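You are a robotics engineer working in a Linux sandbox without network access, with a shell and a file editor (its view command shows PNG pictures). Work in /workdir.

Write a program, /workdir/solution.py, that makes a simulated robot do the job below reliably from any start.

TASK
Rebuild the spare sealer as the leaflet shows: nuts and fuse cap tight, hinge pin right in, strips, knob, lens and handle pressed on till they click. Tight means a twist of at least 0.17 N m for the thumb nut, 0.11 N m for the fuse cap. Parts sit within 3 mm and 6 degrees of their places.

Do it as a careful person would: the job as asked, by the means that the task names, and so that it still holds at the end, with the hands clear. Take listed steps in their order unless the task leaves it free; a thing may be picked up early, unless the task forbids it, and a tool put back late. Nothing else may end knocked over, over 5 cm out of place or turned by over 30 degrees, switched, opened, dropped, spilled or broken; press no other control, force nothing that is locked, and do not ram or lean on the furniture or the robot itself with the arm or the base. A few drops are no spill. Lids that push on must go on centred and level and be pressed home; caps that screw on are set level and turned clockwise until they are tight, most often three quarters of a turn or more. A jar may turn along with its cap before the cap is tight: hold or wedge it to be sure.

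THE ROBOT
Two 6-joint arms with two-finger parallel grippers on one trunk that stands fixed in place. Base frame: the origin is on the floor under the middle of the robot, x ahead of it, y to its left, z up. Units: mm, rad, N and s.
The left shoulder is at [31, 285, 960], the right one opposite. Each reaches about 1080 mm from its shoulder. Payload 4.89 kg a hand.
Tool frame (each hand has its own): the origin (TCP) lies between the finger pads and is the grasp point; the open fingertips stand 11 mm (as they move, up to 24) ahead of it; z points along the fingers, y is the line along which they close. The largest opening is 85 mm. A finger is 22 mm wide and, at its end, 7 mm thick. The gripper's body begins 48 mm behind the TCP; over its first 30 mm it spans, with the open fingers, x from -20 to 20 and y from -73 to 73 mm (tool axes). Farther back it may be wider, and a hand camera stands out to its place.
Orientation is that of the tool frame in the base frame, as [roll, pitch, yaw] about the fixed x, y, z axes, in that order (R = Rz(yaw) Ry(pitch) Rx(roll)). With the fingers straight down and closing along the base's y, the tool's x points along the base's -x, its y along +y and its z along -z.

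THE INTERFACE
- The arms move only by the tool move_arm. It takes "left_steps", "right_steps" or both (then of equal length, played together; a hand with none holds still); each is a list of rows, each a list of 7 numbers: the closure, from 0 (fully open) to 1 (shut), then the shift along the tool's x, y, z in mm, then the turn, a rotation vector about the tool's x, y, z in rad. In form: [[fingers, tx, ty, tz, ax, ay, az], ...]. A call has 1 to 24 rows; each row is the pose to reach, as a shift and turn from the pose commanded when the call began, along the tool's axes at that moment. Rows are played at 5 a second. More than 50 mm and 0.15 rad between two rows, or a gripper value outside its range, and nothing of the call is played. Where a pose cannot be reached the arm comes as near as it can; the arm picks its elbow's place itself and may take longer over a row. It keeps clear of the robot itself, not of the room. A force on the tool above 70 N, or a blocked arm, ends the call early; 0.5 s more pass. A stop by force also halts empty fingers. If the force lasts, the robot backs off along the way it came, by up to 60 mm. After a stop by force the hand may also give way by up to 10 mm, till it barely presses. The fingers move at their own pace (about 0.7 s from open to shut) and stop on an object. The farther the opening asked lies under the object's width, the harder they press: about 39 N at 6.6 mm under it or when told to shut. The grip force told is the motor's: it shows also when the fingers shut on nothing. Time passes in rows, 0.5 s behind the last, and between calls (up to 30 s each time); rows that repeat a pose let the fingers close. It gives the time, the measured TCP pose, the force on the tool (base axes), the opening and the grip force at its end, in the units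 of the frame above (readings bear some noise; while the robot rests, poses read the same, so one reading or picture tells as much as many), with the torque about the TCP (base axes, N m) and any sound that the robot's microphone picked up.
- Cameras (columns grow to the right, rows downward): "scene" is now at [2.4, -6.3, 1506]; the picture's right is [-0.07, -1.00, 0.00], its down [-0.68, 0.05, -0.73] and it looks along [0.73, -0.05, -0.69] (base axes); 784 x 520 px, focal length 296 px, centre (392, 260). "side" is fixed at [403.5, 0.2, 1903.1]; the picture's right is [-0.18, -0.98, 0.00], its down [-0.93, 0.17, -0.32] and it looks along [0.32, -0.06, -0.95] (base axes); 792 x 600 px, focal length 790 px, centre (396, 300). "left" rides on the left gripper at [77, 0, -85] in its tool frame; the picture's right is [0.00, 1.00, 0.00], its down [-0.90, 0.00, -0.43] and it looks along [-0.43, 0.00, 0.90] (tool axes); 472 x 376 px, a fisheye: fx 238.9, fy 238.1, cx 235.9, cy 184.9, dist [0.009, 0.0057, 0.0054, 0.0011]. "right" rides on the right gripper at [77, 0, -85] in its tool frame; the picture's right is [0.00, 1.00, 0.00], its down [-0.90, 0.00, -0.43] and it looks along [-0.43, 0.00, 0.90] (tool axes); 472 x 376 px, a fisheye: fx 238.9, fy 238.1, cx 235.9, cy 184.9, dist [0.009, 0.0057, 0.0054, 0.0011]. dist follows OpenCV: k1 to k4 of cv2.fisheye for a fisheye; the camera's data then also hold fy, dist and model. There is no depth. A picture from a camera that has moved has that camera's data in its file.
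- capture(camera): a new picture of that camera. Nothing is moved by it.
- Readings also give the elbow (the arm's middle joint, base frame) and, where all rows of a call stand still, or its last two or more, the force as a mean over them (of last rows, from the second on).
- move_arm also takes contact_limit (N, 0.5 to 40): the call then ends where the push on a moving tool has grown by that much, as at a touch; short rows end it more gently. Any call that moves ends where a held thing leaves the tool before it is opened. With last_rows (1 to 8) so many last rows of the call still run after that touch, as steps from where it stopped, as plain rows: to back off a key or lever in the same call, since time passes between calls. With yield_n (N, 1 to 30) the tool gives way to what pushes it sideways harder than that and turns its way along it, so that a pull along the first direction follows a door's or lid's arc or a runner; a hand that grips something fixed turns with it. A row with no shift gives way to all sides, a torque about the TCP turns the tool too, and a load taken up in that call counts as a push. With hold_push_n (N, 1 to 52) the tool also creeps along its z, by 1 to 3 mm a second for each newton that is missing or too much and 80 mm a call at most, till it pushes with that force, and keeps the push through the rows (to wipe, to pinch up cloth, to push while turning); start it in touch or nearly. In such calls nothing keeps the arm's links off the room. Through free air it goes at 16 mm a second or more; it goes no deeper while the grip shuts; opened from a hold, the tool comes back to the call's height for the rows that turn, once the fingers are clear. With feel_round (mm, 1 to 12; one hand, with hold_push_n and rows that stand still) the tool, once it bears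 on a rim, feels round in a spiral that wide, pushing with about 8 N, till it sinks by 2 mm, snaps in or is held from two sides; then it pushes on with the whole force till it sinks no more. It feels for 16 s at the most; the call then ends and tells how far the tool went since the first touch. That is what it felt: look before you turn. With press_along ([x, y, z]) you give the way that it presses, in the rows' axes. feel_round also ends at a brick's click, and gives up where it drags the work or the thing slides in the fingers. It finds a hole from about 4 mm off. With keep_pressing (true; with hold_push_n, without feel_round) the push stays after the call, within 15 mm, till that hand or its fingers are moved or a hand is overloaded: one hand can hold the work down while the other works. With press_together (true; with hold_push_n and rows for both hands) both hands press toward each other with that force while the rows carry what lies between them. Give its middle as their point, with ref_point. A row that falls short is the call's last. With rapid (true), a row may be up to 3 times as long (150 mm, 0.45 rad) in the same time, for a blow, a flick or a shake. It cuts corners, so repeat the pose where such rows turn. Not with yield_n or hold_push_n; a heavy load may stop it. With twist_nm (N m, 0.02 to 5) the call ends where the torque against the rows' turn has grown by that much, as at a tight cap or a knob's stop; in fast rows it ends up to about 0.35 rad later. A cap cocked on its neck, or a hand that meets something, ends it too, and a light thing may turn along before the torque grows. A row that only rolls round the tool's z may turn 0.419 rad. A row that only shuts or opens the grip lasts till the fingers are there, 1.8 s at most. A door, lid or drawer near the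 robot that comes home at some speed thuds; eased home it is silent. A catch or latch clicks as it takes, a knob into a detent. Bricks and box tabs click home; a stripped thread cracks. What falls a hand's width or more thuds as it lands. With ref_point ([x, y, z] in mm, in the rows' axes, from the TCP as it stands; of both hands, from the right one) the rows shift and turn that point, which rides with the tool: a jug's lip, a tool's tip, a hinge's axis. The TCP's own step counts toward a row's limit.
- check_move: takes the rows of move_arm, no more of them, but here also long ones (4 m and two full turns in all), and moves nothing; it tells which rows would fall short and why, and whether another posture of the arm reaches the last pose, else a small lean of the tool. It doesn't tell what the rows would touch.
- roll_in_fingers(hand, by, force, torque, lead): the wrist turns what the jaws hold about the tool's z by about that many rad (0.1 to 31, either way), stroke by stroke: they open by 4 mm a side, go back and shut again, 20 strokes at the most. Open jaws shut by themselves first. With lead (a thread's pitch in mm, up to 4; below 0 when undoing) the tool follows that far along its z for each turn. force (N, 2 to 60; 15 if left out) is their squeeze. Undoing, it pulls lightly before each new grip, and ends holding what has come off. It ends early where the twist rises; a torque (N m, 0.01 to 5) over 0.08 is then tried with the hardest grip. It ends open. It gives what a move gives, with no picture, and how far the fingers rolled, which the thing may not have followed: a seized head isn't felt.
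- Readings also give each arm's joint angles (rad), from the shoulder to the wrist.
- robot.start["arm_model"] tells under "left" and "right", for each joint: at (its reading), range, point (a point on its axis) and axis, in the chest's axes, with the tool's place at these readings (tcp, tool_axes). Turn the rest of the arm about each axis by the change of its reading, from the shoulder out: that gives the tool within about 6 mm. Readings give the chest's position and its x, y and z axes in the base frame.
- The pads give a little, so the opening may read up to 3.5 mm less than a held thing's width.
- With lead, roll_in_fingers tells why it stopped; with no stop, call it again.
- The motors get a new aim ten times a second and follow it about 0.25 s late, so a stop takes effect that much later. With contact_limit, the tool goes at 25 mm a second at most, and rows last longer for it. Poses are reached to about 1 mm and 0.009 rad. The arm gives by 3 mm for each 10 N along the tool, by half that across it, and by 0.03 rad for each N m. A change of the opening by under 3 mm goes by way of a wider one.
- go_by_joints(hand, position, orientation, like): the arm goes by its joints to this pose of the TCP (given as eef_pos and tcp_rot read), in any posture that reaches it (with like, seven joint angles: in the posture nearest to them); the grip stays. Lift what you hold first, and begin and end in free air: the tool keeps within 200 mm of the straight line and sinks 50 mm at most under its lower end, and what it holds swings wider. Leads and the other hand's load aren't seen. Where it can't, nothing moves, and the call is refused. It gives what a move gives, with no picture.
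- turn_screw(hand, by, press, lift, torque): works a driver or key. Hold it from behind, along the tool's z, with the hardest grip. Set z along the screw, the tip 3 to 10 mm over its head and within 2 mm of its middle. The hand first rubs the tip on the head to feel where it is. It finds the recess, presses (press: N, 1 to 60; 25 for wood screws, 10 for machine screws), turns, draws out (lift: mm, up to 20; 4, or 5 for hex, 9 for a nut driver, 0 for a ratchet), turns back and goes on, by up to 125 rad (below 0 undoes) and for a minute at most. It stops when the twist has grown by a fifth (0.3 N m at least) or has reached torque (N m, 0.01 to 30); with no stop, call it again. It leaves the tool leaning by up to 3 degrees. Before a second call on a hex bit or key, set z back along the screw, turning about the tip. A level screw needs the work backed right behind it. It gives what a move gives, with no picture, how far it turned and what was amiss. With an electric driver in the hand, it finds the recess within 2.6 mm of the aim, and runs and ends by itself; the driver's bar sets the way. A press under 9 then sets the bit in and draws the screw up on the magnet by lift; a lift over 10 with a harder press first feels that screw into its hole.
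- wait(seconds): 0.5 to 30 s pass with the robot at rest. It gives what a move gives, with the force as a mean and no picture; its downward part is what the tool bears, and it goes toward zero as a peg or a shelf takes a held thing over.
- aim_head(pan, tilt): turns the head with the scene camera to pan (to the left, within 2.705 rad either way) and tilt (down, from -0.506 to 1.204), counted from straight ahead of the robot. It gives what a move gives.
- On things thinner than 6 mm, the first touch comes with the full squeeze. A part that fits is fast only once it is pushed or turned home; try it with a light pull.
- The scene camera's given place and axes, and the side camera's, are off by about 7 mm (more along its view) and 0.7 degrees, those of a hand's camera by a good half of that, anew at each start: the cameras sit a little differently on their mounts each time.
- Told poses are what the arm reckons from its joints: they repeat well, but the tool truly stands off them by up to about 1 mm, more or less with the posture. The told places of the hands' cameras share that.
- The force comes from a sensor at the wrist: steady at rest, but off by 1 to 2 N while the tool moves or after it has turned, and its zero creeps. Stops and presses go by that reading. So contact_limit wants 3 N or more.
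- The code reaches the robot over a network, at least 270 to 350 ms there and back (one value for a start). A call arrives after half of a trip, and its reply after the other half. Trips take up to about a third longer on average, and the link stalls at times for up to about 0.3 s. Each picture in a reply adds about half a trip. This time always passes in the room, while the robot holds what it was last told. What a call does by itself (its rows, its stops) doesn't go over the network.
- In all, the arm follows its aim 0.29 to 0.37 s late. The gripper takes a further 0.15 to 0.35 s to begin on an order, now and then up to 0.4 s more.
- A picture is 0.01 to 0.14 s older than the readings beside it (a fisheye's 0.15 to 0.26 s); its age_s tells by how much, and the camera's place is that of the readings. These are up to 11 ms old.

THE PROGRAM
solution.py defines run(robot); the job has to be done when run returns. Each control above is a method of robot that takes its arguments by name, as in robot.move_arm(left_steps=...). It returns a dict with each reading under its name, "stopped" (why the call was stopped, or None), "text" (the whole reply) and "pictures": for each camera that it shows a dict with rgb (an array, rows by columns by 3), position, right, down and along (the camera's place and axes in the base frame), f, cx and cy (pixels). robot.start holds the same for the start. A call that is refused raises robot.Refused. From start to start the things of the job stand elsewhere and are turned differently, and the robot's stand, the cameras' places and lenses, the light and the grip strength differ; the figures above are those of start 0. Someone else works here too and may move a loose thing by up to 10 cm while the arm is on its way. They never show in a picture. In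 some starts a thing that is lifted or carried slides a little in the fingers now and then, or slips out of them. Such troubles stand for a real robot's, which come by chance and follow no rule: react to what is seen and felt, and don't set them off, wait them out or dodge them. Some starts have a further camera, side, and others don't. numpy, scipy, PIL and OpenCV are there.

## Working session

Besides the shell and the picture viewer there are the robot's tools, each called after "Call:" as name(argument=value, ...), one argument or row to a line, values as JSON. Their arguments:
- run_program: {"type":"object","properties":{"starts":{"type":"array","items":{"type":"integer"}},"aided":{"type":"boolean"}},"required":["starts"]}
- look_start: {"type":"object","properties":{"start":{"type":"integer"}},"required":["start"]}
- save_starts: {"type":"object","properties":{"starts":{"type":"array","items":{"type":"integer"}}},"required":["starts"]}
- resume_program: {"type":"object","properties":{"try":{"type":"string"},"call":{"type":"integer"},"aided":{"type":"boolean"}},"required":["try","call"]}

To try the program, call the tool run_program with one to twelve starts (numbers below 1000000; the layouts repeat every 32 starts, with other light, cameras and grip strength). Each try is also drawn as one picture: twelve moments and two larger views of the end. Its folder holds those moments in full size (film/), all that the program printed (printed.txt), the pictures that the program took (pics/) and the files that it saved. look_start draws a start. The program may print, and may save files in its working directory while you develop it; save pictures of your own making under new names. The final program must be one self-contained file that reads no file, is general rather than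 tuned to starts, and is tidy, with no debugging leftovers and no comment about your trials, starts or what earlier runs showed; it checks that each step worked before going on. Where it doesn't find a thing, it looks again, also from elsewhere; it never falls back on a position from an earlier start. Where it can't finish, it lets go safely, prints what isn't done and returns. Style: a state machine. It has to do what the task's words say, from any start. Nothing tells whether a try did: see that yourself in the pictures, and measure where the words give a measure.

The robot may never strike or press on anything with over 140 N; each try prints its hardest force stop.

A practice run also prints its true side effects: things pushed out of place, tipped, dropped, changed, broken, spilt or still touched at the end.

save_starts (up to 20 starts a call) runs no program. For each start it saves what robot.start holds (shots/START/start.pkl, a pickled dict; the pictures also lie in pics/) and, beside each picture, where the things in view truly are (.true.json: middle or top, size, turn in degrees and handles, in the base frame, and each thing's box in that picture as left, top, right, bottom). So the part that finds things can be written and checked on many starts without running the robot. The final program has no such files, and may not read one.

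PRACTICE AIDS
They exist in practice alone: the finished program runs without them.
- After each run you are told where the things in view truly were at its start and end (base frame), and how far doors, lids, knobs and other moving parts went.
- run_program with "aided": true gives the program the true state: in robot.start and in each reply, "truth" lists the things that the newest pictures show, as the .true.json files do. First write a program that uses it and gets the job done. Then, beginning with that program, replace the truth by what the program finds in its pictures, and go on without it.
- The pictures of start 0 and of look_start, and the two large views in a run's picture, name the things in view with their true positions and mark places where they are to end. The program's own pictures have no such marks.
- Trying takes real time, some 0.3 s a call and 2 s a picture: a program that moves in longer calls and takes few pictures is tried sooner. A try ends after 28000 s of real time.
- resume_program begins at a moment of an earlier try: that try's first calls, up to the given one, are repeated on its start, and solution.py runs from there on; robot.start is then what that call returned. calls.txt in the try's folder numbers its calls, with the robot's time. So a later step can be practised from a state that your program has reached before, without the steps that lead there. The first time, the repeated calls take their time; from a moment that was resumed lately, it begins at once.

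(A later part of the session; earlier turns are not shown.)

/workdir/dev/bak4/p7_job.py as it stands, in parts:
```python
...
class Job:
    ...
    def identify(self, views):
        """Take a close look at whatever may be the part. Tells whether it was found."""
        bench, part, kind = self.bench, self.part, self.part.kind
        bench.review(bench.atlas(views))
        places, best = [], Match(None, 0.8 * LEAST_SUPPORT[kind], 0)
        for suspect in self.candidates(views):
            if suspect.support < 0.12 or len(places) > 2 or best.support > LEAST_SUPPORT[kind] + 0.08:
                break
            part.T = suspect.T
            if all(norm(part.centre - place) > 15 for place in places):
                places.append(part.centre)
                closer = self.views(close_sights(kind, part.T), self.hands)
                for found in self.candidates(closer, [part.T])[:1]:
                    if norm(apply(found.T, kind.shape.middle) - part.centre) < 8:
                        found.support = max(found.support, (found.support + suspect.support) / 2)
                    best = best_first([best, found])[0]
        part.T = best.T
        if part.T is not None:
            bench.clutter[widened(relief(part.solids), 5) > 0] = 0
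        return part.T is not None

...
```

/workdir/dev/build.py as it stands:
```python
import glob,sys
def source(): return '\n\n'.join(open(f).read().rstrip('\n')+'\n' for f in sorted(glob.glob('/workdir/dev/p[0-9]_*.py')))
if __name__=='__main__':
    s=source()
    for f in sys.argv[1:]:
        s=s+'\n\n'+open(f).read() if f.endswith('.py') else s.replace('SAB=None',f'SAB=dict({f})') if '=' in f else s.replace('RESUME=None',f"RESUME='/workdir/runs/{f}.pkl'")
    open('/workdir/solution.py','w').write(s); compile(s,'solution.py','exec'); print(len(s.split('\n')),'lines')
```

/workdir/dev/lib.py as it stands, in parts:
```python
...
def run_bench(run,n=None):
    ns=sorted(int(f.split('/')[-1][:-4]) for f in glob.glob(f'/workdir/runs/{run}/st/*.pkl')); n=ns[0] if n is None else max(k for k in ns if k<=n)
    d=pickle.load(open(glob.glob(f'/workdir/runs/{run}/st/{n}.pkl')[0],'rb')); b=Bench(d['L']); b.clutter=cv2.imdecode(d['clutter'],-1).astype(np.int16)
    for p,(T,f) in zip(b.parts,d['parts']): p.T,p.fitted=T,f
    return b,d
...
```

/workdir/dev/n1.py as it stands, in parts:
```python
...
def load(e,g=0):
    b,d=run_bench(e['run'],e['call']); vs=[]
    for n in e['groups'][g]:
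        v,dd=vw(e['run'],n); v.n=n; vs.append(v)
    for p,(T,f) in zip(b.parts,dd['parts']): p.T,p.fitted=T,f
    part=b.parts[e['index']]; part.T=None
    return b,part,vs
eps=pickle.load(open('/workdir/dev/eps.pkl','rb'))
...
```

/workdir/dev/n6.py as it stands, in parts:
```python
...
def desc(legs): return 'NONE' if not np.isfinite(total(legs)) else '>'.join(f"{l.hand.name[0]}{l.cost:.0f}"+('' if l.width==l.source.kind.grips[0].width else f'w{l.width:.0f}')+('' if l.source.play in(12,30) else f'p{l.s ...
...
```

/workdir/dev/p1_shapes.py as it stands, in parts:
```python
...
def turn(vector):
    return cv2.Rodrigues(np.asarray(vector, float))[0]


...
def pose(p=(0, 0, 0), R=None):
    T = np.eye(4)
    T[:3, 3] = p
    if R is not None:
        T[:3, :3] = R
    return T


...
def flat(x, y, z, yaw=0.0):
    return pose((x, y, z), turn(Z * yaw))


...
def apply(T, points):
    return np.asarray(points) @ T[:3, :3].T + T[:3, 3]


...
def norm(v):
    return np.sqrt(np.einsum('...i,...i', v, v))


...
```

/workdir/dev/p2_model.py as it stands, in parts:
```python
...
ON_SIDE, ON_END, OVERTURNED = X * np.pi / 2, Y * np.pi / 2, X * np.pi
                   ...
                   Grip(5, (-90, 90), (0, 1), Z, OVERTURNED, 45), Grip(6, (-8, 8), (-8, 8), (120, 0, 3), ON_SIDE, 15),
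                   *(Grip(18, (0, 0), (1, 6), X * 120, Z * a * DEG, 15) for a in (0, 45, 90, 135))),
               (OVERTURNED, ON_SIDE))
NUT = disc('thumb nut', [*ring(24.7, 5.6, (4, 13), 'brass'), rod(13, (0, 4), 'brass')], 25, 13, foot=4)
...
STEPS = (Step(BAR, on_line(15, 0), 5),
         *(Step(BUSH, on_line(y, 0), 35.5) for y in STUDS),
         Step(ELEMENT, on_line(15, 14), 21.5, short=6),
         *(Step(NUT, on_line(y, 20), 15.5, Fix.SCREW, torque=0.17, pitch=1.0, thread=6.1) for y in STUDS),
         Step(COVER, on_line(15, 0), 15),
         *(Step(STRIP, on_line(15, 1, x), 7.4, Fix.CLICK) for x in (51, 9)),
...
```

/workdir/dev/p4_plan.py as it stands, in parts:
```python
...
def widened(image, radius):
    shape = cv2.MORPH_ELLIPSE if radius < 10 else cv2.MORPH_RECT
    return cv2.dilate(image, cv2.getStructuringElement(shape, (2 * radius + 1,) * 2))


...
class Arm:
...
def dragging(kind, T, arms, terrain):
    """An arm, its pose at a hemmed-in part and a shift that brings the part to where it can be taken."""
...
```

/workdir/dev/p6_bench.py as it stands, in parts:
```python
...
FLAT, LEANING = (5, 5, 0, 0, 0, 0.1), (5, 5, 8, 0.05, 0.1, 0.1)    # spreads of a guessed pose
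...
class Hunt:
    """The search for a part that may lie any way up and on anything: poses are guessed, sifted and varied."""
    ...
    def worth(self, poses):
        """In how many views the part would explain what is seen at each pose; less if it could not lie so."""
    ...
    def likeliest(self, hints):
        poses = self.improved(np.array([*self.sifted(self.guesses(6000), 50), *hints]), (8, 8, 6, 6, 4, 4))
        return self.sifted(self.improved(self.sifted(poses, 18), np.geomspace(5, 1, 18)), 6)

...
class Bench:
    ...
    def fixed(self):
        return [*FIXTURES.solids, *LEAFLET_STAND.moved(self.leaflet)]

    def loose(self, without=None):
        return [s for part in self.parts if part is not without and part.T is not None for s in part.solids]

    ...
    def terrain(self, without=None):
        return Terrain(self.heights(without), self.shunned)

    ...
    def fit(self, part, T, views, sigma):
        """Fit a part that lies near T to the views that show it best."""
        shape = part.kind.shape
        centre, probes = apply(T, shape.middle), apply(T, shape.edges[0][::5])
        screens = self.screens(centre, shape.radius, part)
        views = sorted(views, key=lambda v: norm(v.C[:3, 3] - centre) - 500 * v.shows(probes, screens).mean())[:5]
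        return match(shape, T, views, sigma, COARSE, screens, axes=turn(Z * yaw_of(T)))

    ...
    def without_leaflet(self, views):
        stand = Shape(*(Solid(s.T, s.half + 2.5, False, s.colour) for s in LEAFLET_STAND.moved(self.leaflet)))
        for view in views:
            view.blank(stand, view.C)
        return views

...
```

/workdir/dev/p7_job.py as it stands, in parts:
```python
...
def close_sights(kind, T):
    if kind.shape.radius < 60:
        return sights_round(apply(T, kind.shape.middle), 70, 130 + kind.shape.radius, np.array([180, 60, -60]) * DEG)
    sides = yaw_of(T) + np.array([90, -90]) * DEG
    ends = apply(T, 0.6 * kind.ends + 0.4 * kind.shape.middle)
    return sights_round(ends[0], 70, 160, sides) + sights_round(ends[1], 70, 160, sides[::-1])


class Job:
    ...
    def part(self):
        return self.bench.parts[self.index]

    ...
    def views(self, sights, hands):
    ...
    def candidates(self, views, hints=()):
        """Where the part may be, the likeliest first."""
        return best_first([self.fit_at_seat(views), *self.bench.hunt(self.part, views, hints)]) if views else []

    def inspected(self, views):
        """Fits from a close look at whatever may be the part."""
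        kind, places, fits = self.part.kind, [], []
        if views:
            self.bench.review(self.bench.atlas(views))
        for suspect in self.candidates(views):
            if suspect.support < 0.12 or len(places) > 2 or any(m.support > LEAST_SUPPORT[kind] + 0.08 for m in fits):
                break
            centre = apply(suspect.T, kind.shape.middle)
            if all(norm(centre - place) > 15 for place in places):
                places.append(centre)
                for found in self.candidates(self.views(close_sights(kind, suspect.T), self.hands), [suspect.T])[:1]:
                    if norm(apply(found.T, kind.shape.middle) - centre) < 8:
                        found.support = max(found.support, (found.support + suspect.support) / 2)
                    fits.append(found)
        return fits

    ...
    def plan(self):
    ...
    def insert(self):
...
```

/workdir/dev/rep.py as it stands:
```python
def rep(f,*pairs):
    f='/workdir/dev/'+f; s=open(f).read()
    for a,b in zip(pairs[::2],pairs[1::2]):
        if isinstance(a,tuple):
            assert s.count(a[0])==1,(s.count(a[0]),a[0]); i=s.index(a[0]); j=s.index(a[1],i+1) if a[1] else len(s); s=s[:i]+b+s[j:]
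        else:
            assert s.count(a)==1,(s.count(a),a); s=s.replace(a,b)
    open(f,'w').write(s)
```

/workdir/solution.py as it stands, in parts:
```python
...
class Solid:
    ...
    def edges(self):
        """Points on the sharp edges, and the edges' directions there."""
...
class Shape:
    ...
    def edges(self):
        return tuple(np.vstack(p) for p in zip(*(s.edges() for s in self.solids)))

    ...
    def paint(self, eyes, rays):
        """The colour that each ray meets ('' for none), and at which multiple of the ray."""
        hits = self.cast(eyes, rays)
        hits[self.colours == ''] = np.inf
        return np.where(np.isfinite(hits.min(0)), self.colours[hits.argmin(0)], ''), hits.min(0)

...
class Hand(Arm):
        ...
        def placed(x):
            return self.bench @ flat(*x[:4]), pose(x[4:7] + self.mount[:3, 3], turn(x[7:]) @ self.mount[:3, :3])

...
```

```bash
cd /workdir/dev && python3 - <<'E'
from rep import rep
rep('p7_job.py',
"""        kind, places, fits = self.part.kind, [], []
""","""        part, kind, places, fits = self.part, self.part.kind, [], []
""",
"""            centre = apply(suspect.T, kind.shape.middle)
            if all(norm(centre - place) > 15 for place in places):
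                places.append(centre)
                for found in self.candidates(self.views(close_sights(kind, suspect.T), self.hands), [suspect.T])[:1]:
                    if norm(apply(found.T, kind.shape.middle) - centre) < 8:
""","""            part.T = suspect.T
            if all(norm(part.centre - place) > 15 for place in places):
                places.append(part.centre)
                for found in self.candidates(self.views(close_sights(kind, part.T), self.hands), [part.T])[:1]:
                    if norm(apply(found.T, kind.shape.middle) - part.centre) < 8:
""")
E
cat p3_vision.py; cat n1.py n5.py; python3 n5.py 232
```

```text
# --------------------------------------------------------------------------
# Pictures
# --------------------------------------------------------------------------
# Hues as multiples of the table's colour, which takes out light and colour cast.
HUES = (('table', (1.00, 1.00, 1.00)), ('blue', (0.86, 1.03, 1.11)), ('neutral', (1.13, 0.99, 0.88)),
        ('neutral', (1.19, 0.99, 0.82)), ('wood', (1.39, 0.97, 0.64)), ('brown', (1.48, 0.86, 0.66)),
        ('brass', (1.50, 1.09, 0.41)), ('brass', (1.25, 1.20, 0.55)), ('orange', (1.69, 0.89, 0.42)),
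        ('red', (1.90, 0.58, 0.52)))
GLOSSY = ('blue', 'metal')                 # these may look like the table
SHADES = {'black': (-1.0, 0.9), 'grey': (0.3, 1.9), 'white': (0.42, 9.0)}


def ramp(value, low, high):
    return np.clip((value - low) / (high - low), 0, 1)


def sample(image, uv):
    """An image's values at a two-dimensional array of pixel places."""
    return cv2.remap(image, uv.astype(np.float32), None, cv2.INTER_LINEAR).astype(np.float32)


@lru_cache(maxsize=4)
def pixel_rays(lens, rows, columns):
    """The ray of every second pixel, in the camera's frame."""
    fx, fy, cx, cy, dist = lens
    u, v = np.meshgrid(np.arange(0, columns, 2), np.arange(0, rows, 2))
    q = np.stack([(u - cx) / fx, (v - cy) / fy], axis=-1)
    angle = np.arctan(norm(q))
    for _ in range(8 if dist else 0):
        angle = norm(q) / np.polyval(dist, angle ** 2)
    return np.dstack([unit(q) * np.sin(angle)[..., None], np.cos(angle)]).astype(np.float32)


def camera_pose(picture):
    axes = np.c_[picture['right'], picture['down'], picture['along']]
    return pose(picture['position'], turn(turn_vector(axes @ DOWN)) @ DOWN)


class View:
    """A picture with its camera's pose C in the bench frame."""

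    def __init__(self, picture, C, in_front=None, tint=None):
        dist = (*picture['dist'][::-1], 1.0) if 'dist' in picture else ()
        self.lens = (picture['f'], picture.get('fy', picture['f']), picture['cx'], picture['cy'], dist)
        self.told, self.C = camera_pose(picture), C
        self.tool = None                   # the pose of the hand that bears the camera
        self.rgb = cv2.GaussianBlur(np.asarray(picture['rgb'], np.uint8), (0, 0), 0.6)
        self.rays = pixel_rays(self.lens, *self.rgb.shape[:2])
        self.clear = np.full(self.rgb.shape[:2], 255, np.uint8)
        self.keep(self.rays[..., 2] > np.cos(1.03))
        if in_front:
            self.blank(in_front, np.eye(4))
        clear = self.clear[::2, ::2] > 127
        self.table = self.table_colour(self.rays[clear][::7], self.rgb[::2, ::2][clear][::7], tint)
        self.tint = np.log(self.table[2] / self.table[0])
        self.likeness = self.classify()

    def keep(self, pixels):
        mask = cv2.resize(pixels * np.uint8(255), self.rgb.shape[1::-1])
        self.clear = np.minimum(self.clear, cv2.erode(mask, np.ones((3, 3)), borderValue=0))

    def blank(self, shape, C):
        """Disregard the pixels that a shape covers; C is the camera's pose in the shape's frame."""
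        hits = shape.cast(C[:3, 3], self.rays.reshape(-1, 3) @ C[:3, :3].T, 0.4).min(0)
        self.keep(np.isinf(hits).reshape(self.rays.shape[:2]))

    def table_colour(self, rays, pixels, tint):
        """The commonest bluish colour where the bare table should be; tint is how blue it was before."""
        rays = rays @ self.C[:3, :3].T
        x, y, _ = (self.C[:3, 3] + rays * (self.C[2, 3] / np.maximum(-rays[:, 2:], 1e-6))).T
        bare = (np.abs(x) < -BENCH_X[0]) & (np.abs(y) < BENCH_Y[1])
        bare &= np.isinf(Shape(BODY).cast(self.C[:3, 3], rays, 5)[0])
        pixels = pixels[bare if bare.sum() > 150 else slice(None)] + 1.0
        blueness = np.log(pixels[:, 2] / pixels[:, 0])
        trials = np.percentile(blueness, np.arange(40, 96, 2), method='nearest')
        if tint is not None:
            trials = blueness[[np.abs(blueness - tint).argmin()]]
        alike = np.abs(blueness - trials[:, None]) < 0.06
        return np.median(pixels[alike[alike.sum(1).argmax()]], axis=0).astype(np.float32)

    def classify(self):
        """For each colour of the models, an image of how well the pixels fit it (0 to 255)."""
        codes, index = np.unique((self.rgb.reshape(-1, 3) // 3) @ [1 << 16, 1 << 8, 1], return_inverse=True)
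        rgb = (np.c_[codes >> 16, codes >> 8 & 255, codes & 255] * 3 + 1).astype(np.float32)
        c, trust = rgb / self.table, np.where(rgb < 248, 1, 0.05).astype(np.float32)
        level = c.mean(1)
        misses = []
        for _, hue in HUES:
            hue = np.float32(hue)
            shade = (c * trust) @ hue / (trust @ hue ** 2)
            miss = shade[:, None] * hue - c
            misses.append(norm(np.where(rgb < 248, miss, np.minimum(miss, 0.25 * miss))) / (0.06 * level + 0.02))
        misses = np.square(misses)
        odds = np.exp((misses.min(0) - misses) / 2)
        dark = ramp(level, 0.42, 0.3)
        fits = {}
        for (name, _), share in zip(HUES, odds / odds.sum(0)):
            fits[name] = fits.get(name, 0) + share
        neutral = np.maximum(fits.pop('neutral'), dark * ramp(c[:, 0] / level, 1.45, 1.25))
        for name, (low, high) in SHADES.items():
            fits[name] = neutral * ramp(level, low - 0.08, low + 0.08) * ramp(level, high + 0.1, high - 0.1)
        fits['brown'] = np.maximum(fits['brown'], 0.9 * ramp(level, 0.52, 0.42) * ramp(c[:, 0] / c[:, 2], 1.25, 1.45))
        glare = ramp(c[:, 1], 1.1, 1.2) * ramp(c[:, 0] / c[:, 1:].max(1), 1.02, 1.08)
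        fits['white'] = np.maximum(fits['white'], glare * ramp(c[:, 2], 0.75, 0.95))
        fits['brass'] = np.maximum(fits['brass'], 0.55 * glare)
        burnt = ramp(rgb[:, 0], 240, 250) * (fits['orange'] + fits['wood'] + fits['brass'])
        fits['rubber'] = np.clip(np.maximum(fits['orange'], 0.8 * np.maximum(burnt, fits['brown'])), 0, 1)
        fits['metal'] = np.maximum(fits['white'], 0.7 * fits['grey'])
        for name in ('table', 'blue'):
            fits[name] = fits[name] * (1 - dark) * (1 - glare)
        return {name: (fit * 255).astype(np.uint8)[index].reshape(self.rgb.shape[:2]) for name, fit in fits.items()}

    def project(self, points, C=None):
        fx, fy, cx, cy, dist = self.lens
        q = apply(inverse(self.C if C is None else C).astype(points.dtype), points)
        r = np.maximum(norm(q[..., :2]), 1e-6)
        angle = np.minimum(np.arctan2(r, q[..., 2]), 1.5)
        scale = (angle * np.polyval(dist, angle ** 2) if dist else np.tan(angle)) / r
        return np.stack([q[..., 0] * scale * fx + cx, q[..., 1] * scale * fy + cy], axis=-1)

    def shows(self, points, screens=None):
        """Which of these points are in the picture and not hidden."""
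        shown = sample(self.clear, self.project(points)[None])[0] > 127
        if screens is not None and shown.any():
            rays = points[shown] - self.C[:3, 3]
            shown[shown] = screens.cast(self.C[:3, 3], rays).min(0) > 1 - 4 / norm(rays)
        return shown


# --------------------------------------------------------------------------
# Fitting shapes to the edges in pictures
# --------------------------------------------------------------------------
COARSE = (9, 6, 4, 3, 2, 2)                # how far edges are sought in each round, in pixels
FINE = (4, 3, 2, 2)
FARTHEST = 450


class Trace:
    """The edges of a shape as found in one view; C is the camera's pose in the shape's frame."""

    def __init__(self, shape, view, C, reach, screens, farthest):
        self.view = view
        eye = C[:3, 3]
        points, ways = shape.outline(eye)
        shown = view.shows(apply(view.C @ inverse(C), points), screens) & (norm(points - eye) < farthest)
        self.share = shown.mean() if shown.sum() > 5 else 0.0
        if not self.share:
            return
        self.points = points = points[shown]
        side = unit(np.cross(ways[shown], points - eye))
        inner, outer = (shape.paint(eye, points + s * side - eye)[0] for s in (-0.4, 0.4))
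        swap = (inner == '') | (np.isin(inner, GLOSSY) & (outer != ''))
        side[swap] *= -1
        self.border = inner != outer
        colours = np.where(swap, outer, inner)

        uv = view.project(points, C)
        along = unit(view.project(points + 0.2 * ways[shown], C) - uv)
        normal = along[:, ::-1] * [1, -1]
        self.normal = normal * np.sign(np.sum(normal * (view.project(points + 0.2 * side, C) - uv), 1))[:, None]
        steps = np.arange(-reach - 2.5, reach + 2.6, 0.5)
        lines = uv[:, None] + steps[:, None] * self.normal[:, None]
        own = np.zeros(lines.shape[:2])
        for colour in set(colours) - {''}:
            own[colours == colour] = sample(view.likeness[colour], lines[colours == colour]) / 255
        own = (own[:, :-2] + own[:, 1:-1] + own[:, 2:]) / 3
        inside, outside = own[:, :-8], own[:, 8:]

        tone = np.sqrt(sum(sample(view.rgb, lines + k * along[:, None]) for k in (-1, 0, 1)) / (3 * view.table))
        change = tone[:, 2:] - tone[:, :-2]
        slope = norm(3 * change - 2 * change.mean(2, keepdims=True))[:, 3:-3]
        before, here, after = slope[:, :-2], slope[:, 1:-1], slope[:, 2:]
        steps = steps[5:-5]
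        agrees = np.where(self.border[:, None], 0.15 + inside * (1 - outside), 0.4 * (reach <= 3))
        worth = ((here >= after) & (here > before)) * ramp(here, 0.012, 0.06) * agrees
        j = (worth * np.sqrt(here) * np.exp(-np.square(steps / reach))).argmax(1)
        i = np.arange(len(j))
        bend = np.minimum(before - 2 * here + after, -1e-9)[i, j]
        offset = steps[j] + np.clip(0.25 * (before - after)[i, j] / bend, -0.5, 0.5)
        self.found, self.weight = uv + offset[:, None] * self.normal, worth[i, j]

        near = np.abs(steps) <= 0.5
        sharp = ramp(np.abs(offset), 1.8, 0.9) * ramp(here[i, j], 0.015, 0.04)
        support = inside[:, near].max(1) * (0.15 + 0.85 * sharp) * (1 - 0.7 * outside[:, near].min(1))
        self.support = support[self.border]

    def misses(self, C):
        return np.sum((self.view.project(self.points, C) - self.found) * self.normal, 1)


def adjust(shape, views, cameras, sigma, reaches, screens=None, farthest=FARTHEST):
    """Find the unknowns x, of spread sigma, for which cameras(x) see the shape where its edges are.

    Gives x, how well the pictures support the outline (0 to 1) and how many full views of it they hold.
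    """
    sigma = np.asarray(sigma, float)
    x = np.zeros(len(sigma))
    support = seen = 0.0
    for reach in reaches:
        traces = [Trace(shape, v, C, reach, screens, farthest) for v, C in zip(views, cameras(x * sigma))]
        used = [t for t in traces if t.share]
        if not used:
            return x * sigma, 0.0, 0.0

        def misses(at):
            return np.concatenate([t.misses(C) for t, C in zip(traces, cameras(at * sigma)) if t.share])

        miss = misses(x)
        slopes = [(misses(x + 0.01 * e) - miss) / 0.01 if s else 0 * miss for e, s in zip(np.eye(len(x)), sigma)]
        swell = 0.4 * np.concatenate([t.border for t in used])       # blur swells or shrinks all outlines alike
        J = np.column_stack(slopes + [swell])
        weight = np.concatenate([t.weight for t in used])
        step = np.zeros(J.shape[1])
        for scale in (1.0, 0.6, 0.4, 0.3, 0.3, 0.3):
            w = weight / (1 + np.square((miss + J @ step) / (scale * reach)))
            step = -np.linalg.solve(J.T @ (J * w[:, None]) + np.eye(len(step)), J.T @ (w * miss) + np.r_[x, 0])
        x = x + step[:-1]
        supports = np.concatenate([t.support for t in used])
        support, seen = supports.sum() / max(len(supports), 8), sum(t.share for t in used)
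    return x * sigma, support, seen


@dataclass
class Match:
    T: np.ndarray
    support: float
    seen: float


def best_first(matches):
    return sorted(matches, key=lambda m: -m.support)


def nudged(T, centre, x, axes=np.eye(3)):
    """A pose shifted by x[:3] and turned about a point by x[3:], both along the given axes."""
    return shifted(about(centre, axes @ x[3:]) @ T, axes @ x[:3])


def match(shape, T, views, sigma, reaches, screens=None, centre=None, axes=np.eye(3), farthest=FARTHEST):
    """Fit the pose of a shape that is near T."""
    centre = apply(T, shape.middle) if centre is None else centre

    def cameras(x):
        back = inverse(nudged(T, centre, x, axes))
        return [back @ view.C for view in views]

    x, support, seen = adjust(shape, views, cameras, sigma, reaches, screens, farthest)
    return Match(nudged(T, centre, x, axes), support, seen)


# --------------------------------------------------------------------------
# Searching
# --------------------------------------------------------------------------
class Atlas:
    """Maps from above, one for each colour and height, merged from several views."""

    def __init__(self, views, x_span, y_span, cell, screens=None, farthest=FARTHEST):
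        self.views, self.cell, self.screens, self.farthest = views, cell, screens, farthest
        self.xs, self.ys = np.arange(*x_span, cell), np.arange(*y_span, cell)
        self.levels = {}

    def level(self, z):
        if z not in self.levels:
            grid = lattice(self.xs, self.ys, z)
            total = np.full(grid.shape[:2], 1e-9, np.float32)
            sums = {colour: np.zeros_like(total) for colour in self.views[0].likeness}
            for view in self.views:
                eye = view.C[:3, 3].astype(np.float32)
                spread = np.sqrt(max(self.farthest ** 2 - (eye[2] - z) ** 2, 0))
                window = tuple(slice(*np.searchsorted(axis, [e - spread, e + spread]))
                               for axis, e in zip((self.xs, self.ys), eye))
                rays = grid[window] - eye
                if not rays.size:
                    continue
                uv = view.project(grid[window])
                weight = sample(view.clear, uv) * (norm(rays) < self.farthest) * np.square(rays[..., 2] / norm(rays))
                if self.screens is not None:
                    weight *= eye[0] + rays[..., 0] * eye[2] / (eye[2] - z) > BENCH_X[0]
                    weight[weight > 0] *= self.screens.cast(eye, rays[weight > 0], 1.0).min(0) > 1
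                total[window] += weight
                for colour, image in view.likeness.items():
                    sums[colour][window] += weight * sample(image, uv)
            self.levels[z] = {colour: (s / total).astype(np.uint8) for colour, s in sums.items()}
        return self.levels[z]

    def layer(self, colour, z):
        return self.level(8 * int(z // 8) + 4)[colour].astype(np.float32) / 255

    def score(self, shape):
        """How well a shape that stands over the origin would fit at each cell."""
        n = int(shape.radius / self.cell) + 4
        span = np.arange(-n, n + 1) * self.cell
        colours, depth = shape.paint(lattice(span, span, 500).reshape(-1, 3), -Z)
        colours, height = colours.reshape(2 * n + 1, -1), 500 - depth.reshape(2 * n + 1, -1)
        covered = (colours != '').astype(np.uint8)
        patches = [(c, colours == c) for c in set(shape.colours) - {''} if np.sum(colours == c) > 0.07 * covered.sum()]
        total = 0
        for colour, patch in patches:
            rim = cv2.dilate(patch.astype(np.uint8), np.ones((7, 7))) > cv2.dilate(covered, np.ones((3, 3)))
            kernel = patch / patch.sum() - 0.8 * rim / max(rim.sum(), 1)
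            top = np.median(height[patch]) - 1
            layer = self.layer(colour, min(top, shape.centre[shape.colours == colour, 2].max()))
            fit = cv2.filter2D(layer ** 2, -1, kernel, borderType=cv2.BORDER_CONSTANT)
            total = total + np.sqrt(patch.sum()) * np.log(np.maximum(fit, 0) + 0.02)
        return np.exp(total / sum(np.sqrt(patch.sum()) for _, patch in patches))

    def propose(self, shape, stances, count, allowed=True):
        """The likeliest poses of a shape; each is one of the stances, with its middle over an allowed cell."""
        peaks = []
        for T in stances:
            T = shifted(T, -apply(T, shape.middle) * (1, 1, 0))
            score = self.score(Shape(*shape.moved(T))) * allowed
            for _ in range(3 * count):
                i, j = np.unravel_index(score.argmax(), score.shape)
                peaks.append((score[i, j], shifted(T, (self.xs[i], self.ys[j], 0))))
                score[max(i - 8, 0):i + 9, max(j - 8, 0):j + 9] = -1
        peaks.sort(key=lambda peak: -peak[0])
        chosen = []
        for score, T in peaks:
            gaps = np.array([norm(apply(T - other, shape.middle)[:2]) for other in chosen])
            crowded = np.sum(gaps < 12 + shape.radius / 3) > 1 or np.sum(gaps < 70) > 2
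            if score > max(0.06, 0.25 * peaks[0][0]) and not crowded and len(chosen) < count:
                chosen.append(T)
        return chosen


def evenly(count):
    """Points spread evenly over the unit square, however few of them are taken."""
    return (0.5 + np.outer(np.arange(count), (0.7548777, 0.5698403))) % 1


DIRECTIONS = np.array([turn(Z * 2 * np.pi * a) @ turn(Y * np.arccos(2 * b - 1)) @ Z for a, b in evenly(240)])


@lru_cache(maxsize=None)
def silhouettes(shape):
    """For each of the directions: points all over what is seen of a shape from there, their solids, and its area."""
    found = []
    for way in DIRECTIONS:
        axes = np.array([unit(X - way * way[0]), unit(np.cross(way, X))])
        corners = shape.edges[0] @ axes.T
        eyes = (corners.min(0) + evenly(1200) * np.ptp(corners, axis=0)) @ axes + 300 * way
        hits = np.where(shape.colours[:, None] == '', np.inf, shape.cast(eyes, -way))
        met = np.flatnonzero(np.isfinite(hits.min(0)))
        some = np.resize(met, 100)
        found.append((eyes[some] - np.outer(hits.min(0)[some], way), hits.argmin(0)[some],
                      np.ptp(corners, axis=0).prod() * len(met) / len(eyes)))
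    points, solids, areas = zip(*found)
    return np.float32(points), np.array(solids), np.array(areas)


class Surprise:
    """For each pixel of a view: by how much each solid of a shape would explain it better than the known things do."""

    def __init__(self, view, shape, known):
        self.view, self.shape, self.eye = view, shape, view.C[:3, 3]
        self.rays = view.rays @ view.C[:3, :3].T
        colours, self.depth = np.full(self.rays.shape[:2], '', 'U8'), np.full(self.rays.shape[:2], 1e4)
        for solid in (s for s in known if s.colour):
            way = solid.T[:3, 3] - self.eye
            hits = np.full(self.depth.shape, np.inf)
            near = np.square(self.rays @ way) > way @ way - solid.half @ solid.half
            hits[near] = Shape(solid).cast(self.eye, self.rays[near])[0]
            colours[hits < self.depth], self.depth = solid.colour, np.minimum(hits, self.depth)
        usual = 0
        for colour in np.unique(colours):
            where = cv2.resize(np.uint8(colours == colour), view.rgb.shape[1::-1], interpolation=cv2.INTER_NEAREST)
            usual = np.maximum(usual, cv2.dilate(where, np.ones((4, 4)), anchor=(1, 1)) * view.likeness.get(colour, 255))
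        usual = np.float32(cv2.morphologyEx(usual, cv2.MORPH_CLOSE, np.ones((3, 3))))
        self.gain = np.dstack([(view.likeness.get(c, 0) - usual) * view.clear / 255 ** 2 for c in shape.colours])
        self.gain[(self.gain < 0) & np.isin(shape.colours, GLOSSY) & (view.likeness['table'] > 100)[..., None]] *= 0.4

    def at(self, points, solids):
        """The gain at points on these solids; none where they are hidden."""
        uv = np.clip(self.view.project(points) + 0.5, 0, np.subtract(self.gain.shape[1::-1], 1)).astype(np.int32)
        u, v = uv[..., 0], uv[..., 1]
        shown = norm(points - np.float32(self.eye)) < np.minimum(self.depth[v // 2, u // 2] + 4, FARTHEST)
        return self.gain[v, u, solids] * shown

    def of(self, poses):
        """The area, in square mm, that the shape would explain at each pose."""
        points, solids, areas = silhouettes(self.shape)
        eyes = (self.eye - poses[:, None, :3, 3]) @ poses[:, :3, :3] - self.shape.middle
        way = (eyes[:, 0] @ DIRECTIONS.T).argmax(1)
        return self.at(carried(poses, points[way]), solids[way]).mean(1) * areas[way]

    def spots(self, count, chance):
        """Points somewhat before the known things where the view shows the shape's colours, and the solids."""
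        odds = np.maximum(self.gain[::2, ::2], 0) ** 2 * (self.depth < FARTHEST)[..., None] + 1e-9
        v, u, solids = np.unravel_index(chance.choice(odds.size, count, p=np.ravel(odds / odds.sum())), odds.shape)
        depth = self.depth[v, u] - chance.exponential(18, count)
        return np.float32(self.eye + self.rays[v, u] * depth[:, None]), solids
from lib import *
TABLE=box(BENCH_X,(-800,800),(-20,0),'table')
def painted(view,solids):
    eye,rays=view.C[:3,3],view.rays.reshape(-1,3)@view.C[:3,:3].T
    names,depth=np.full(len(rays),'','U8'),np.full(len(rays),1e4,np.float32)
    for s in solids:
        if s.colour:
            c=s.T[:3,3]-eye
            some=np.flatnonzero(np.square(rays@c)>c@c-s.half@s.half)
            hits=Shape(s).cast(eye,rays[some])[0]
            nearer=hits<depth[some]
            names[some[nearer]],depth[some[nearer]]=s.colour,hits[nearer]
    return names.reshape(view.rays.shape[:2]),depth.reshape(view.rays.shape[:2])
def novelty(view,solids):
    names,depth=painted(view,solids); size=view.rgb.shape[1::-1]
    usual=np.zeros(size[::-1],np.uint8)
    for name in np.unique(names):
        where=cv2.dilate(cv2.resize((names==name).astype(np.uint8),size,interpolation=cv2.INTER_NEAREST),np.ones((4,4)),anchor=(1,1))
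        usual=np.maximum(usual,where*view.likeness.get(name,np.uint8(255)))
    return usual,depth
def load(e,g=0):
    b,d=run_bench(e['run'],e['call']); vs=[]
    for n in e['groups'][g]:
        v,dd=vw(e['run'],n); v.n=n; vs.append(v)
    for p,(T,f) in zip(b.parts,dd['parts']): p.T,p.fitted=T,f
    part=b.parts[e['index']]; part.T=None
    return b,part,vs
eps=pickle.load(open('/workdir/dev/eps.pkl','rb'))
if __name__=='__main__':
    ims=[]
    for r,i,c in (('016_start6',15,('blue','metal','white')),('016_start25',6,('white','wood','white')),('016_start26',8,('black',)*3)):
        e=[e for e in eps if e['run']==r and e['index']==i][0]
        b,part,vs=load(e); v=vs[0]
        t=time.time(); usual,depth=novelty(v,[TABLE]+b.fixed()+b.loose(part)); print(time.time()-t)
        ims+=[v.rgb[...,::-1].copy(),cv2.merge([usual]*3),cv2.merge([((v.likeness[k].astype(int)-usual+255)//2).astype(np.uint8) for k in c])]
    cv2.imwrite('/workdir/v/a.png',sheet(ims,3))
from n1 import *
R=pickle.load(open('/tmp/n3b.pkl','rb')); ims=[]
for k in map(int,sys.argv[1:]):
    e=eps[k]; f=R[k][-1]; b,part,vs=load(e,1)
    print(k,e['true'],apply(f[-1],part.kind.shape.middle))
    for v in vs[:2]: ims.append(draw(v,[(part.kind.shape,f[-1])],size=330,text=str(k)))
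cv2.imwrite('/workdir/v/a.png',sheet(ims,4))
232 [[11.4, 14.4, 58.0, -90, 90]] [25.27 16.51 87.04]
```

View /workdir/v/a.png

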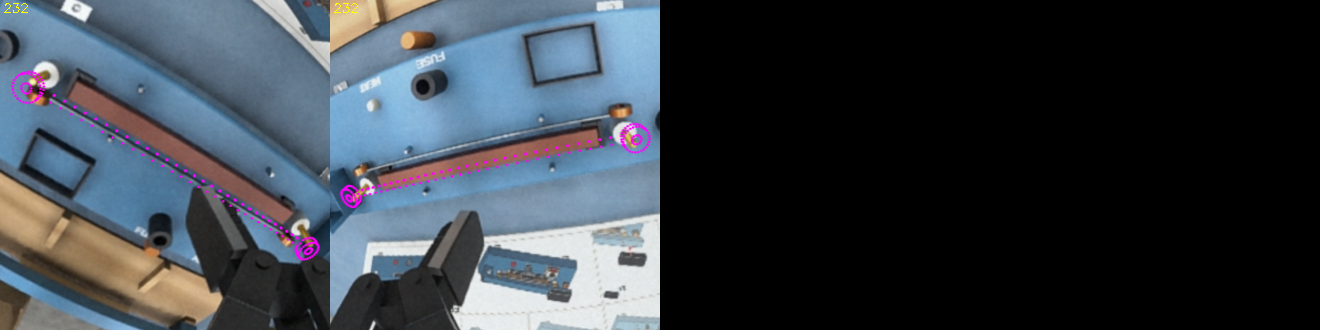

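```bash
cd /workdir/dev && cat > /tmp/b1.py <<'E'
import sys; sys.path.insert(0,'/workdir/dev')
from n1 import *
from n6 import desc
e=eps[232]; b,part,vs=load(e,0); k=part.kind
h=Hunt(k,b.without_leaflet(vs),b.fixed()+b.loose(part),widened(b.clutter,4))
P=h.likeliest([]); print(h.worth(P)); print([(apply(T,k.shape.middle).round(),round(T[2,2],1)) for T in P])
for s in(1,-1):
    T=flat(11.4,14.4,58.5,-np.pi/2)@pose(R=turn(s*ON_SIDE))@pose(-k.shape.middle)
    m=b.fit(part,T,vs,FLAT); print(s,h.worth(T[None]),m.support,m.seen,h.worth(m.T[None]))
    bb,d=run_bench(e['run'],e['call']); arms=[Arm(x[0],x[1]) for x in d['hands']]
    print(desc(plan(STEPS[3],T,arms,b.terrain(part))), dragging(k,T,arms,b.terrain(part)))
E
python3 /tmp/b1.py
```

```text
[0.22 0.14 0.04 0.04 0.03 0.03]
[(array([-231.,  -36.,    6.]), np.float64(-0.9)), (array([-235.,   66.,    6.]), np.float64(-0.3)), (array([-279.,  244.,   26.]), np.float64(-0.5)), (array([-284.,  235.,   20.]), np.float64(0.3)), (array([  32., -226.,   56.]), np.float64(-0.1)), (array([-319.,  177.,   28.]), np.float64(-0.5))]
1 [-0.07] 0.36650624679613675 4.99009900990099 [0.39]
NONE None
-1 [-2.61] 0.33188151463548854 4.75742369899813 [0.1]
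NONE None/workdir/dev/p4_plan.py:413: RuntimeWarning: invalid value encountered in multiply
  top, bottom = above - Z * placed.paint(above, -Z)[1][0], placed.edges[0][:, 2].min()
```

```bash
cd /workdir/dev && python3 - <<'E'
from rep import rep
rep('p2_model.py',
"""for a in (0, 45, 90, 135))),
               (OVERTURNED, ON_SIDE))""","""for a in (0, 45, 90, 135))),
               (OVERTURNED,))""")
E
cat p1_shapes.py | sed -n 1,220p
```

```text
from copy import copy
from dataclasses import dataclass
from enum import Enum, auto
from functools import cached_property, lru_cache
from itertools import product

import cv2
import numpy as np
from scipy.spatial.transform import Rotation

cv2.setNumThreads(1)


class Mishap(Exception):
    """Something did not go as it should; the step is taken up again from a fresh look."""


# --------------------------------------------------------------------------
# Poses: 4 x 4 matrices, mm and rad
# --------------------------------------------------------------------------
X, Y, Z = np.eye(3)
DEG = np.pi / 180


def turn(vector):
    return cv2.Rodrigues(np.asarray(vector, float))[0]


def turn_vector(R):
    return cv2.Rodrigues(np.ascontiguousarray(R, float))[0].ravel()


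def pose(p=(0, 0, 0), R=None):
    T = np.eye(4)
    T[:3, 3] = p
    if R is not None:
        T[:3, :3] = R
    return T


def poses_from(rotations, pivots, places):
    """The poses with these rotations that bring the pivots to the places."""
    poses = np.tile(np.eye(4), (len(rotations), 1, 1))
    poses[:, :3, :3], poses[:, :3, 3] = rotations.as_matrix(), places - rotations.apply(pivots)
    return poses


def flat(x, y, z, yaw=0.0):
    return pose((x, y, z), turn(Z * yaw))


def inverse(T):
    return pose(-T[:3, :3].T @ T[:3, 3], T[:3, :3].T)


def apply(T, points):
    return np.asarray(points) @ T[:3, :3].T + T[:3, 3]


def carried(poses, points):
    """The same points at each of several poses."""
    poses = poses.astype(np.float32)
    return points.astype(np.float32) @ poses[:, :3, :3].transpose(0, 2, 1) + poses[:, None, :3, 3]


def shifted(T, shift):
    return pose(T[:3, 3] + shift, T[:3, :3])


def about(point, vector):
    """The motion that turns by a rotation vector about a point."""
    R = turn(vector)
    return pose(point - R @ point, R)


def yaw_of(T):
    return np.arctan2(T[1, 0], T[0, 0])


def wrap(angle):
    return (angle + np.pi) % (2 * np.pi) - np.pi


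def norm(v):
    return np.sqrt(np.einsum('...i,...i', v, v))


def unit(v):
    return v / np.maximum(norm(v), 1e-9)[..., None]


# --------------------------------------------------------------------------
# Shapes made of boxes and cylinders
# --------------------------------------------------------------------------
class Solid:
    """A box, or a cylinder along its own z. A solid of no colour only adds its outline."""

    def __init__(self, T, half, is_round, colour):
        self.T, self.half, self.is_round, self.colour = T, np.array(half, float), is_round, colour

    def edges(self):
        """Points on the sharp edges, and the edges' directions there."""
        points, ways = [], []
        if self.is_round:
            a = np.linspace(0, 2 * np.pi, int(np.clip(3 * self.half[0], 12, 32)), endpoint=False)
            ring = np.c_[np.cos(a), np.sin(a), 0 * a]
            for z in {-self.half[2], self.half[2]}:
                points.append(ring * self.half[0] + Z * z)
                ways.append(np.cross(Z, ring))
        else:
            for i, way in enumerate(np.eye(3)):
                n = int(min(self.half[i] / 1.4, 8 + self.half[i] / 5))
                along = ((np.arange(n) + 1) / (n + 1) * 2 - 1)[:, None] * way
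                for a, b in ((1, 1), (1, -1), (-1, 1), (-1, -1)):
                    points.append((along + np.roll((0, a, b), i)) * self.half)
                    ways.append(np.tile(way, (n, 1)))
        return apply(self.T, np.vstack(points)), np.vstack(ways) @ self.T[:3, :3].T

    def flanks(self, eye):
        """Points on the two lines that bound a cylinder as seen from the eye."""
        e = apply(inverse(self.T), eye)
        r, n = self.half[0], int(min(self.half[2] / 1.2, 14))
        spread = np.arccos(min(r / max(norm(e[:2]), 1e-6), 1))
        a = np.repeat(np.arctan2(e[1], e[0]) + np.array([-spread, spread]), n)
        z = np.tile(((np.arange(n) + 1) / (n + 1) * 2 - 1) * self.half[2], 2)
        return apply(self.T, np.c_[r * np.cos(a), r * np.sin(a), z]), np.tile(self.T[:3, 2], (2 * n, 1))


def box(x, y, z, colour):
    """A box from three spans; a single number is a width about zero."""
    spans = np.array([(-s / 2, s / 2) if np.isscalar(s) else sorted(s) for s in (x, y, z)])
    return Solid(pose(spans.mean(1)), np.ptp(spans, axis=1) / 2, False, colour)


def rod(diameter, span, colour, at=(0, 0, 0), axis=Z):
    """A cylinder over a span along an axis through a point."""
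    R = turn(np.cross(Z, axis) * np.pi / 2)
    return Solid(pose(np.array(at) + axis * np.mean(span), R),
                 (diameter / 2, diameter / 2, abs(span[1] - span[0]) / 2), True, colour)


def link(a, b, thickness, width):
    """A box between two joints in the y-z plane."""
    a, b = np.array([0, *a], float), np.array([0, *b], float)
    R = turn(X * np.arctan2(b[2] - a[2], b[1] - a[1]))
    return Solid(pose((a + b) / 2, R), np.array([width, norm(b - a) + 0.8 * thickness, thickness]) / 2, False, 'black')


class Shape:
    def __init__(self, *solids):
        self.solids = solids
        self.R = np.array([s.T[:3, :3] for s in solids])
        self.centre = np.array([s.T[:3, 3] for s in solids])
        self.half = np.array([s.half for s in solids])
        self.is_round = np.array([s.is_round for s in solids])
        self.colours = np.array([s.colour or '' for s in solids])

    @cached_property
    def edges(self):
        return tuple(np.vstack(p) for p in zip(*(s.edges() for s in self.solids)))

    @cached_property
    def middle(self):
        return (self.edges[0].min(0) + self.edges[0].max(0)) / 2

    @cached_property
    def radius(self):
        return norm(self.edges[0] - self.middle).max()

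    def moved(self, T):
        return [Solid(T @ s.T, s.half, s.is_round, s.colour) for s in self.solids]

    def local(self, points):
        return (np.atleast_2d(points) - self.centre[:, None]) @ self.R

    def distance(self, points):
        """How far the points lie outside the shape; below zero inside it."""
        q = np.abs(self.local(points))
        k = self.is_round
        q[k, :, 0], q[k, :, 1] = norm(q[k, :, :2]), 0
        q -= self.half[:, None]
        return (norm(np.maximum(q, 0)) + np.minimum(q.max(2), 0)).min(0)

    def cast(self, eyes, rays, grow=0.0):
        """For each solid and ray: the multiple of the ray at which it enters (inf: it misses)."""
        o = self.local(eyes).astype(np.float32)
        d = np.atleast_2d(rays).astype(np.float32) @ self.R.astype(np.float32) + np.float32(1e-9)
        o, d = np.broadcast_arrays(o, d)
        half = np.maximum(self.half + grow, 0.01)[:, None].astype(np.float32)
        mid, span = -o / d, half / np.abs(d)
        k = self.is_round
        if k.any():
            dd = d[k, :, 0] ** 2 + d[k, :, 1] ** 2
            miss = (o[k, :, 0] * d[k, :, 1] - o[k, :, 1] * d[k, :, 0]) ** 2 / dd
            chord = (half[k, :, 0] ** 2 - miss) / dd
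            mid[k, :, 0] = mid[k, :, 1] = -(o[k, :, 0] * d[k, :, 0] + o[k, :, 1] * d[k, :, 1]) / dd
            span[k, :, 0] = span[k, :, 1] = np.sign(chord) * np.sqrt(np.abs(chord))
        a, b = mid - span, mid + span
        enter = np.maximum(np.maximum(a[..., 0], a[..., 1]), a[..., 2])
        leave = np.minimum(np.minimum(b[..., 0], b[..., 1]), b[..., 2])
        return np.where((enter <= leave) & (enter > 0), enter, np.inf)

    def paint(self, eyes, rays):
        """The colour that each ray meets ('' for none), and at which multiple of the ray."""
        hits = self.cast(eyes, rays)
        hits[self.colours == ''] = np.inf
        return np.where(np.isfinite(hits.min(0)), self.colours[hits.argmin(0)], ''), hits.min(0)

    def outline(self, eye):
        """The edge points that the eye sees, and the edges' directions."""
        pieces = [self.edges] + [s.flanks(eye) for s in self.solids if s.is_round and s.colour]
        points, ways = (np.vstack(p) for p in zip(*pieces))
        seen = self.cast(eye, points - eye, -0.15).min(0) > 1 - 0.3 / norm(points - eye)
        return points[seen], ways[seen]


def lattice(xs, ys, z):
    """The points of a level grid, indexed by x and then y."""
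    x, y = np.meshgrid(xs, ys, indexing='ij')
    return np.stack([x, y, np.full(x.shape, z)], axis=-1).astype(np.float32)
```

```bash
cd /workdir/dev && python3 - <<'E'
from rep import rep
rep('p4_plan.py',
"""    top, bottom = above - Z * placed.paint(above, -Z)[1][0], placed.edges[0][:, 2].min()
""","""    top, bottom = above - Z * min(placed.paint(above, -Z)[1][0], 200), placed.edges[0][:, 2].min()
""")
E
cd /workdir && python3 dev/build.py && python3 -m pyflakes solution.py; awk 'length>125' solution.py | wc -l; wc -l solution.py; head -30 solution.py
```

```text
2397 lines
0
2396 solution.py
from copy import copy
from dataclasses import dataclass
from enum import Enum, auto
from functools import cached_property, lru_cache
from itertools import product

import cv2
import numpy as np
from scipy.spatial.transform import Rotation

cv2.setNumThreads(1)


class Mishap(Exception):
    """Something did not go as it should; the step is taken up again from a fresh look."""


# --------------------------------------------------------------------------
# Poses: 4 x 4 matrices, mm and rad
# --------------------------------------------------------------------------
X, Y, Z = np.eye(3)
DEG = np.pi / 180


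def turn(vector):
    return cv2.Rodrigues(np.asarray(vector, float))[0]


def turn_vector(R):
    return cv2.Rodrigues(np.ascontiguousarray(R, float))[0].ravel()
python3.13: No module named pyflakes
```

```bash
cd /workdir/dev && python3 - <<'E'
from rep import rep
rep('p1_shapes.py',
"from copy import copy\n",
'''"""Rebuilds the spare impulse sealer in the order of its leaflet.

The hand cameras are calibrated on the sealer and the parts are found by fitting simple shapes to the pictures. Each
part is then fetched, lined up with its seat by sight, eased in by touch, pressed till it clicks or turned till it is
tight, and checked. A part that has been moved or has fallen is searched for and fetched again. The state machine is
the class Job, at the end.
"""
from copy import copy
''')
E
cd /workdir && python3 dev/build.py && python3 -c "import solution"; cat dev/build.py
```

```text
2404 lines
import glob,sys
def source(): return '\n\n'.join(open(f).read().rstrip('\n')+'\n' for f in sorted(glob.glob('/workdir/dev/p[0-9]_*.py')))
if __name__=='__main__':
    s=source()
    for f in sys.argv[1:]:
        s=s+'\n\n'+open(f).read() if f.endswith('.py') else s.replace('SAB=None',f'SAB=dict({f})') if '=' in f else s.replace('RESUME=None',f"RESUME='/workdir/runs/{f}.pkl'")
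    open('/workdir/solution.py','w').write(s); compile(s,'solution.py','exec'); print(len(s.split('\n')),'lines')
```

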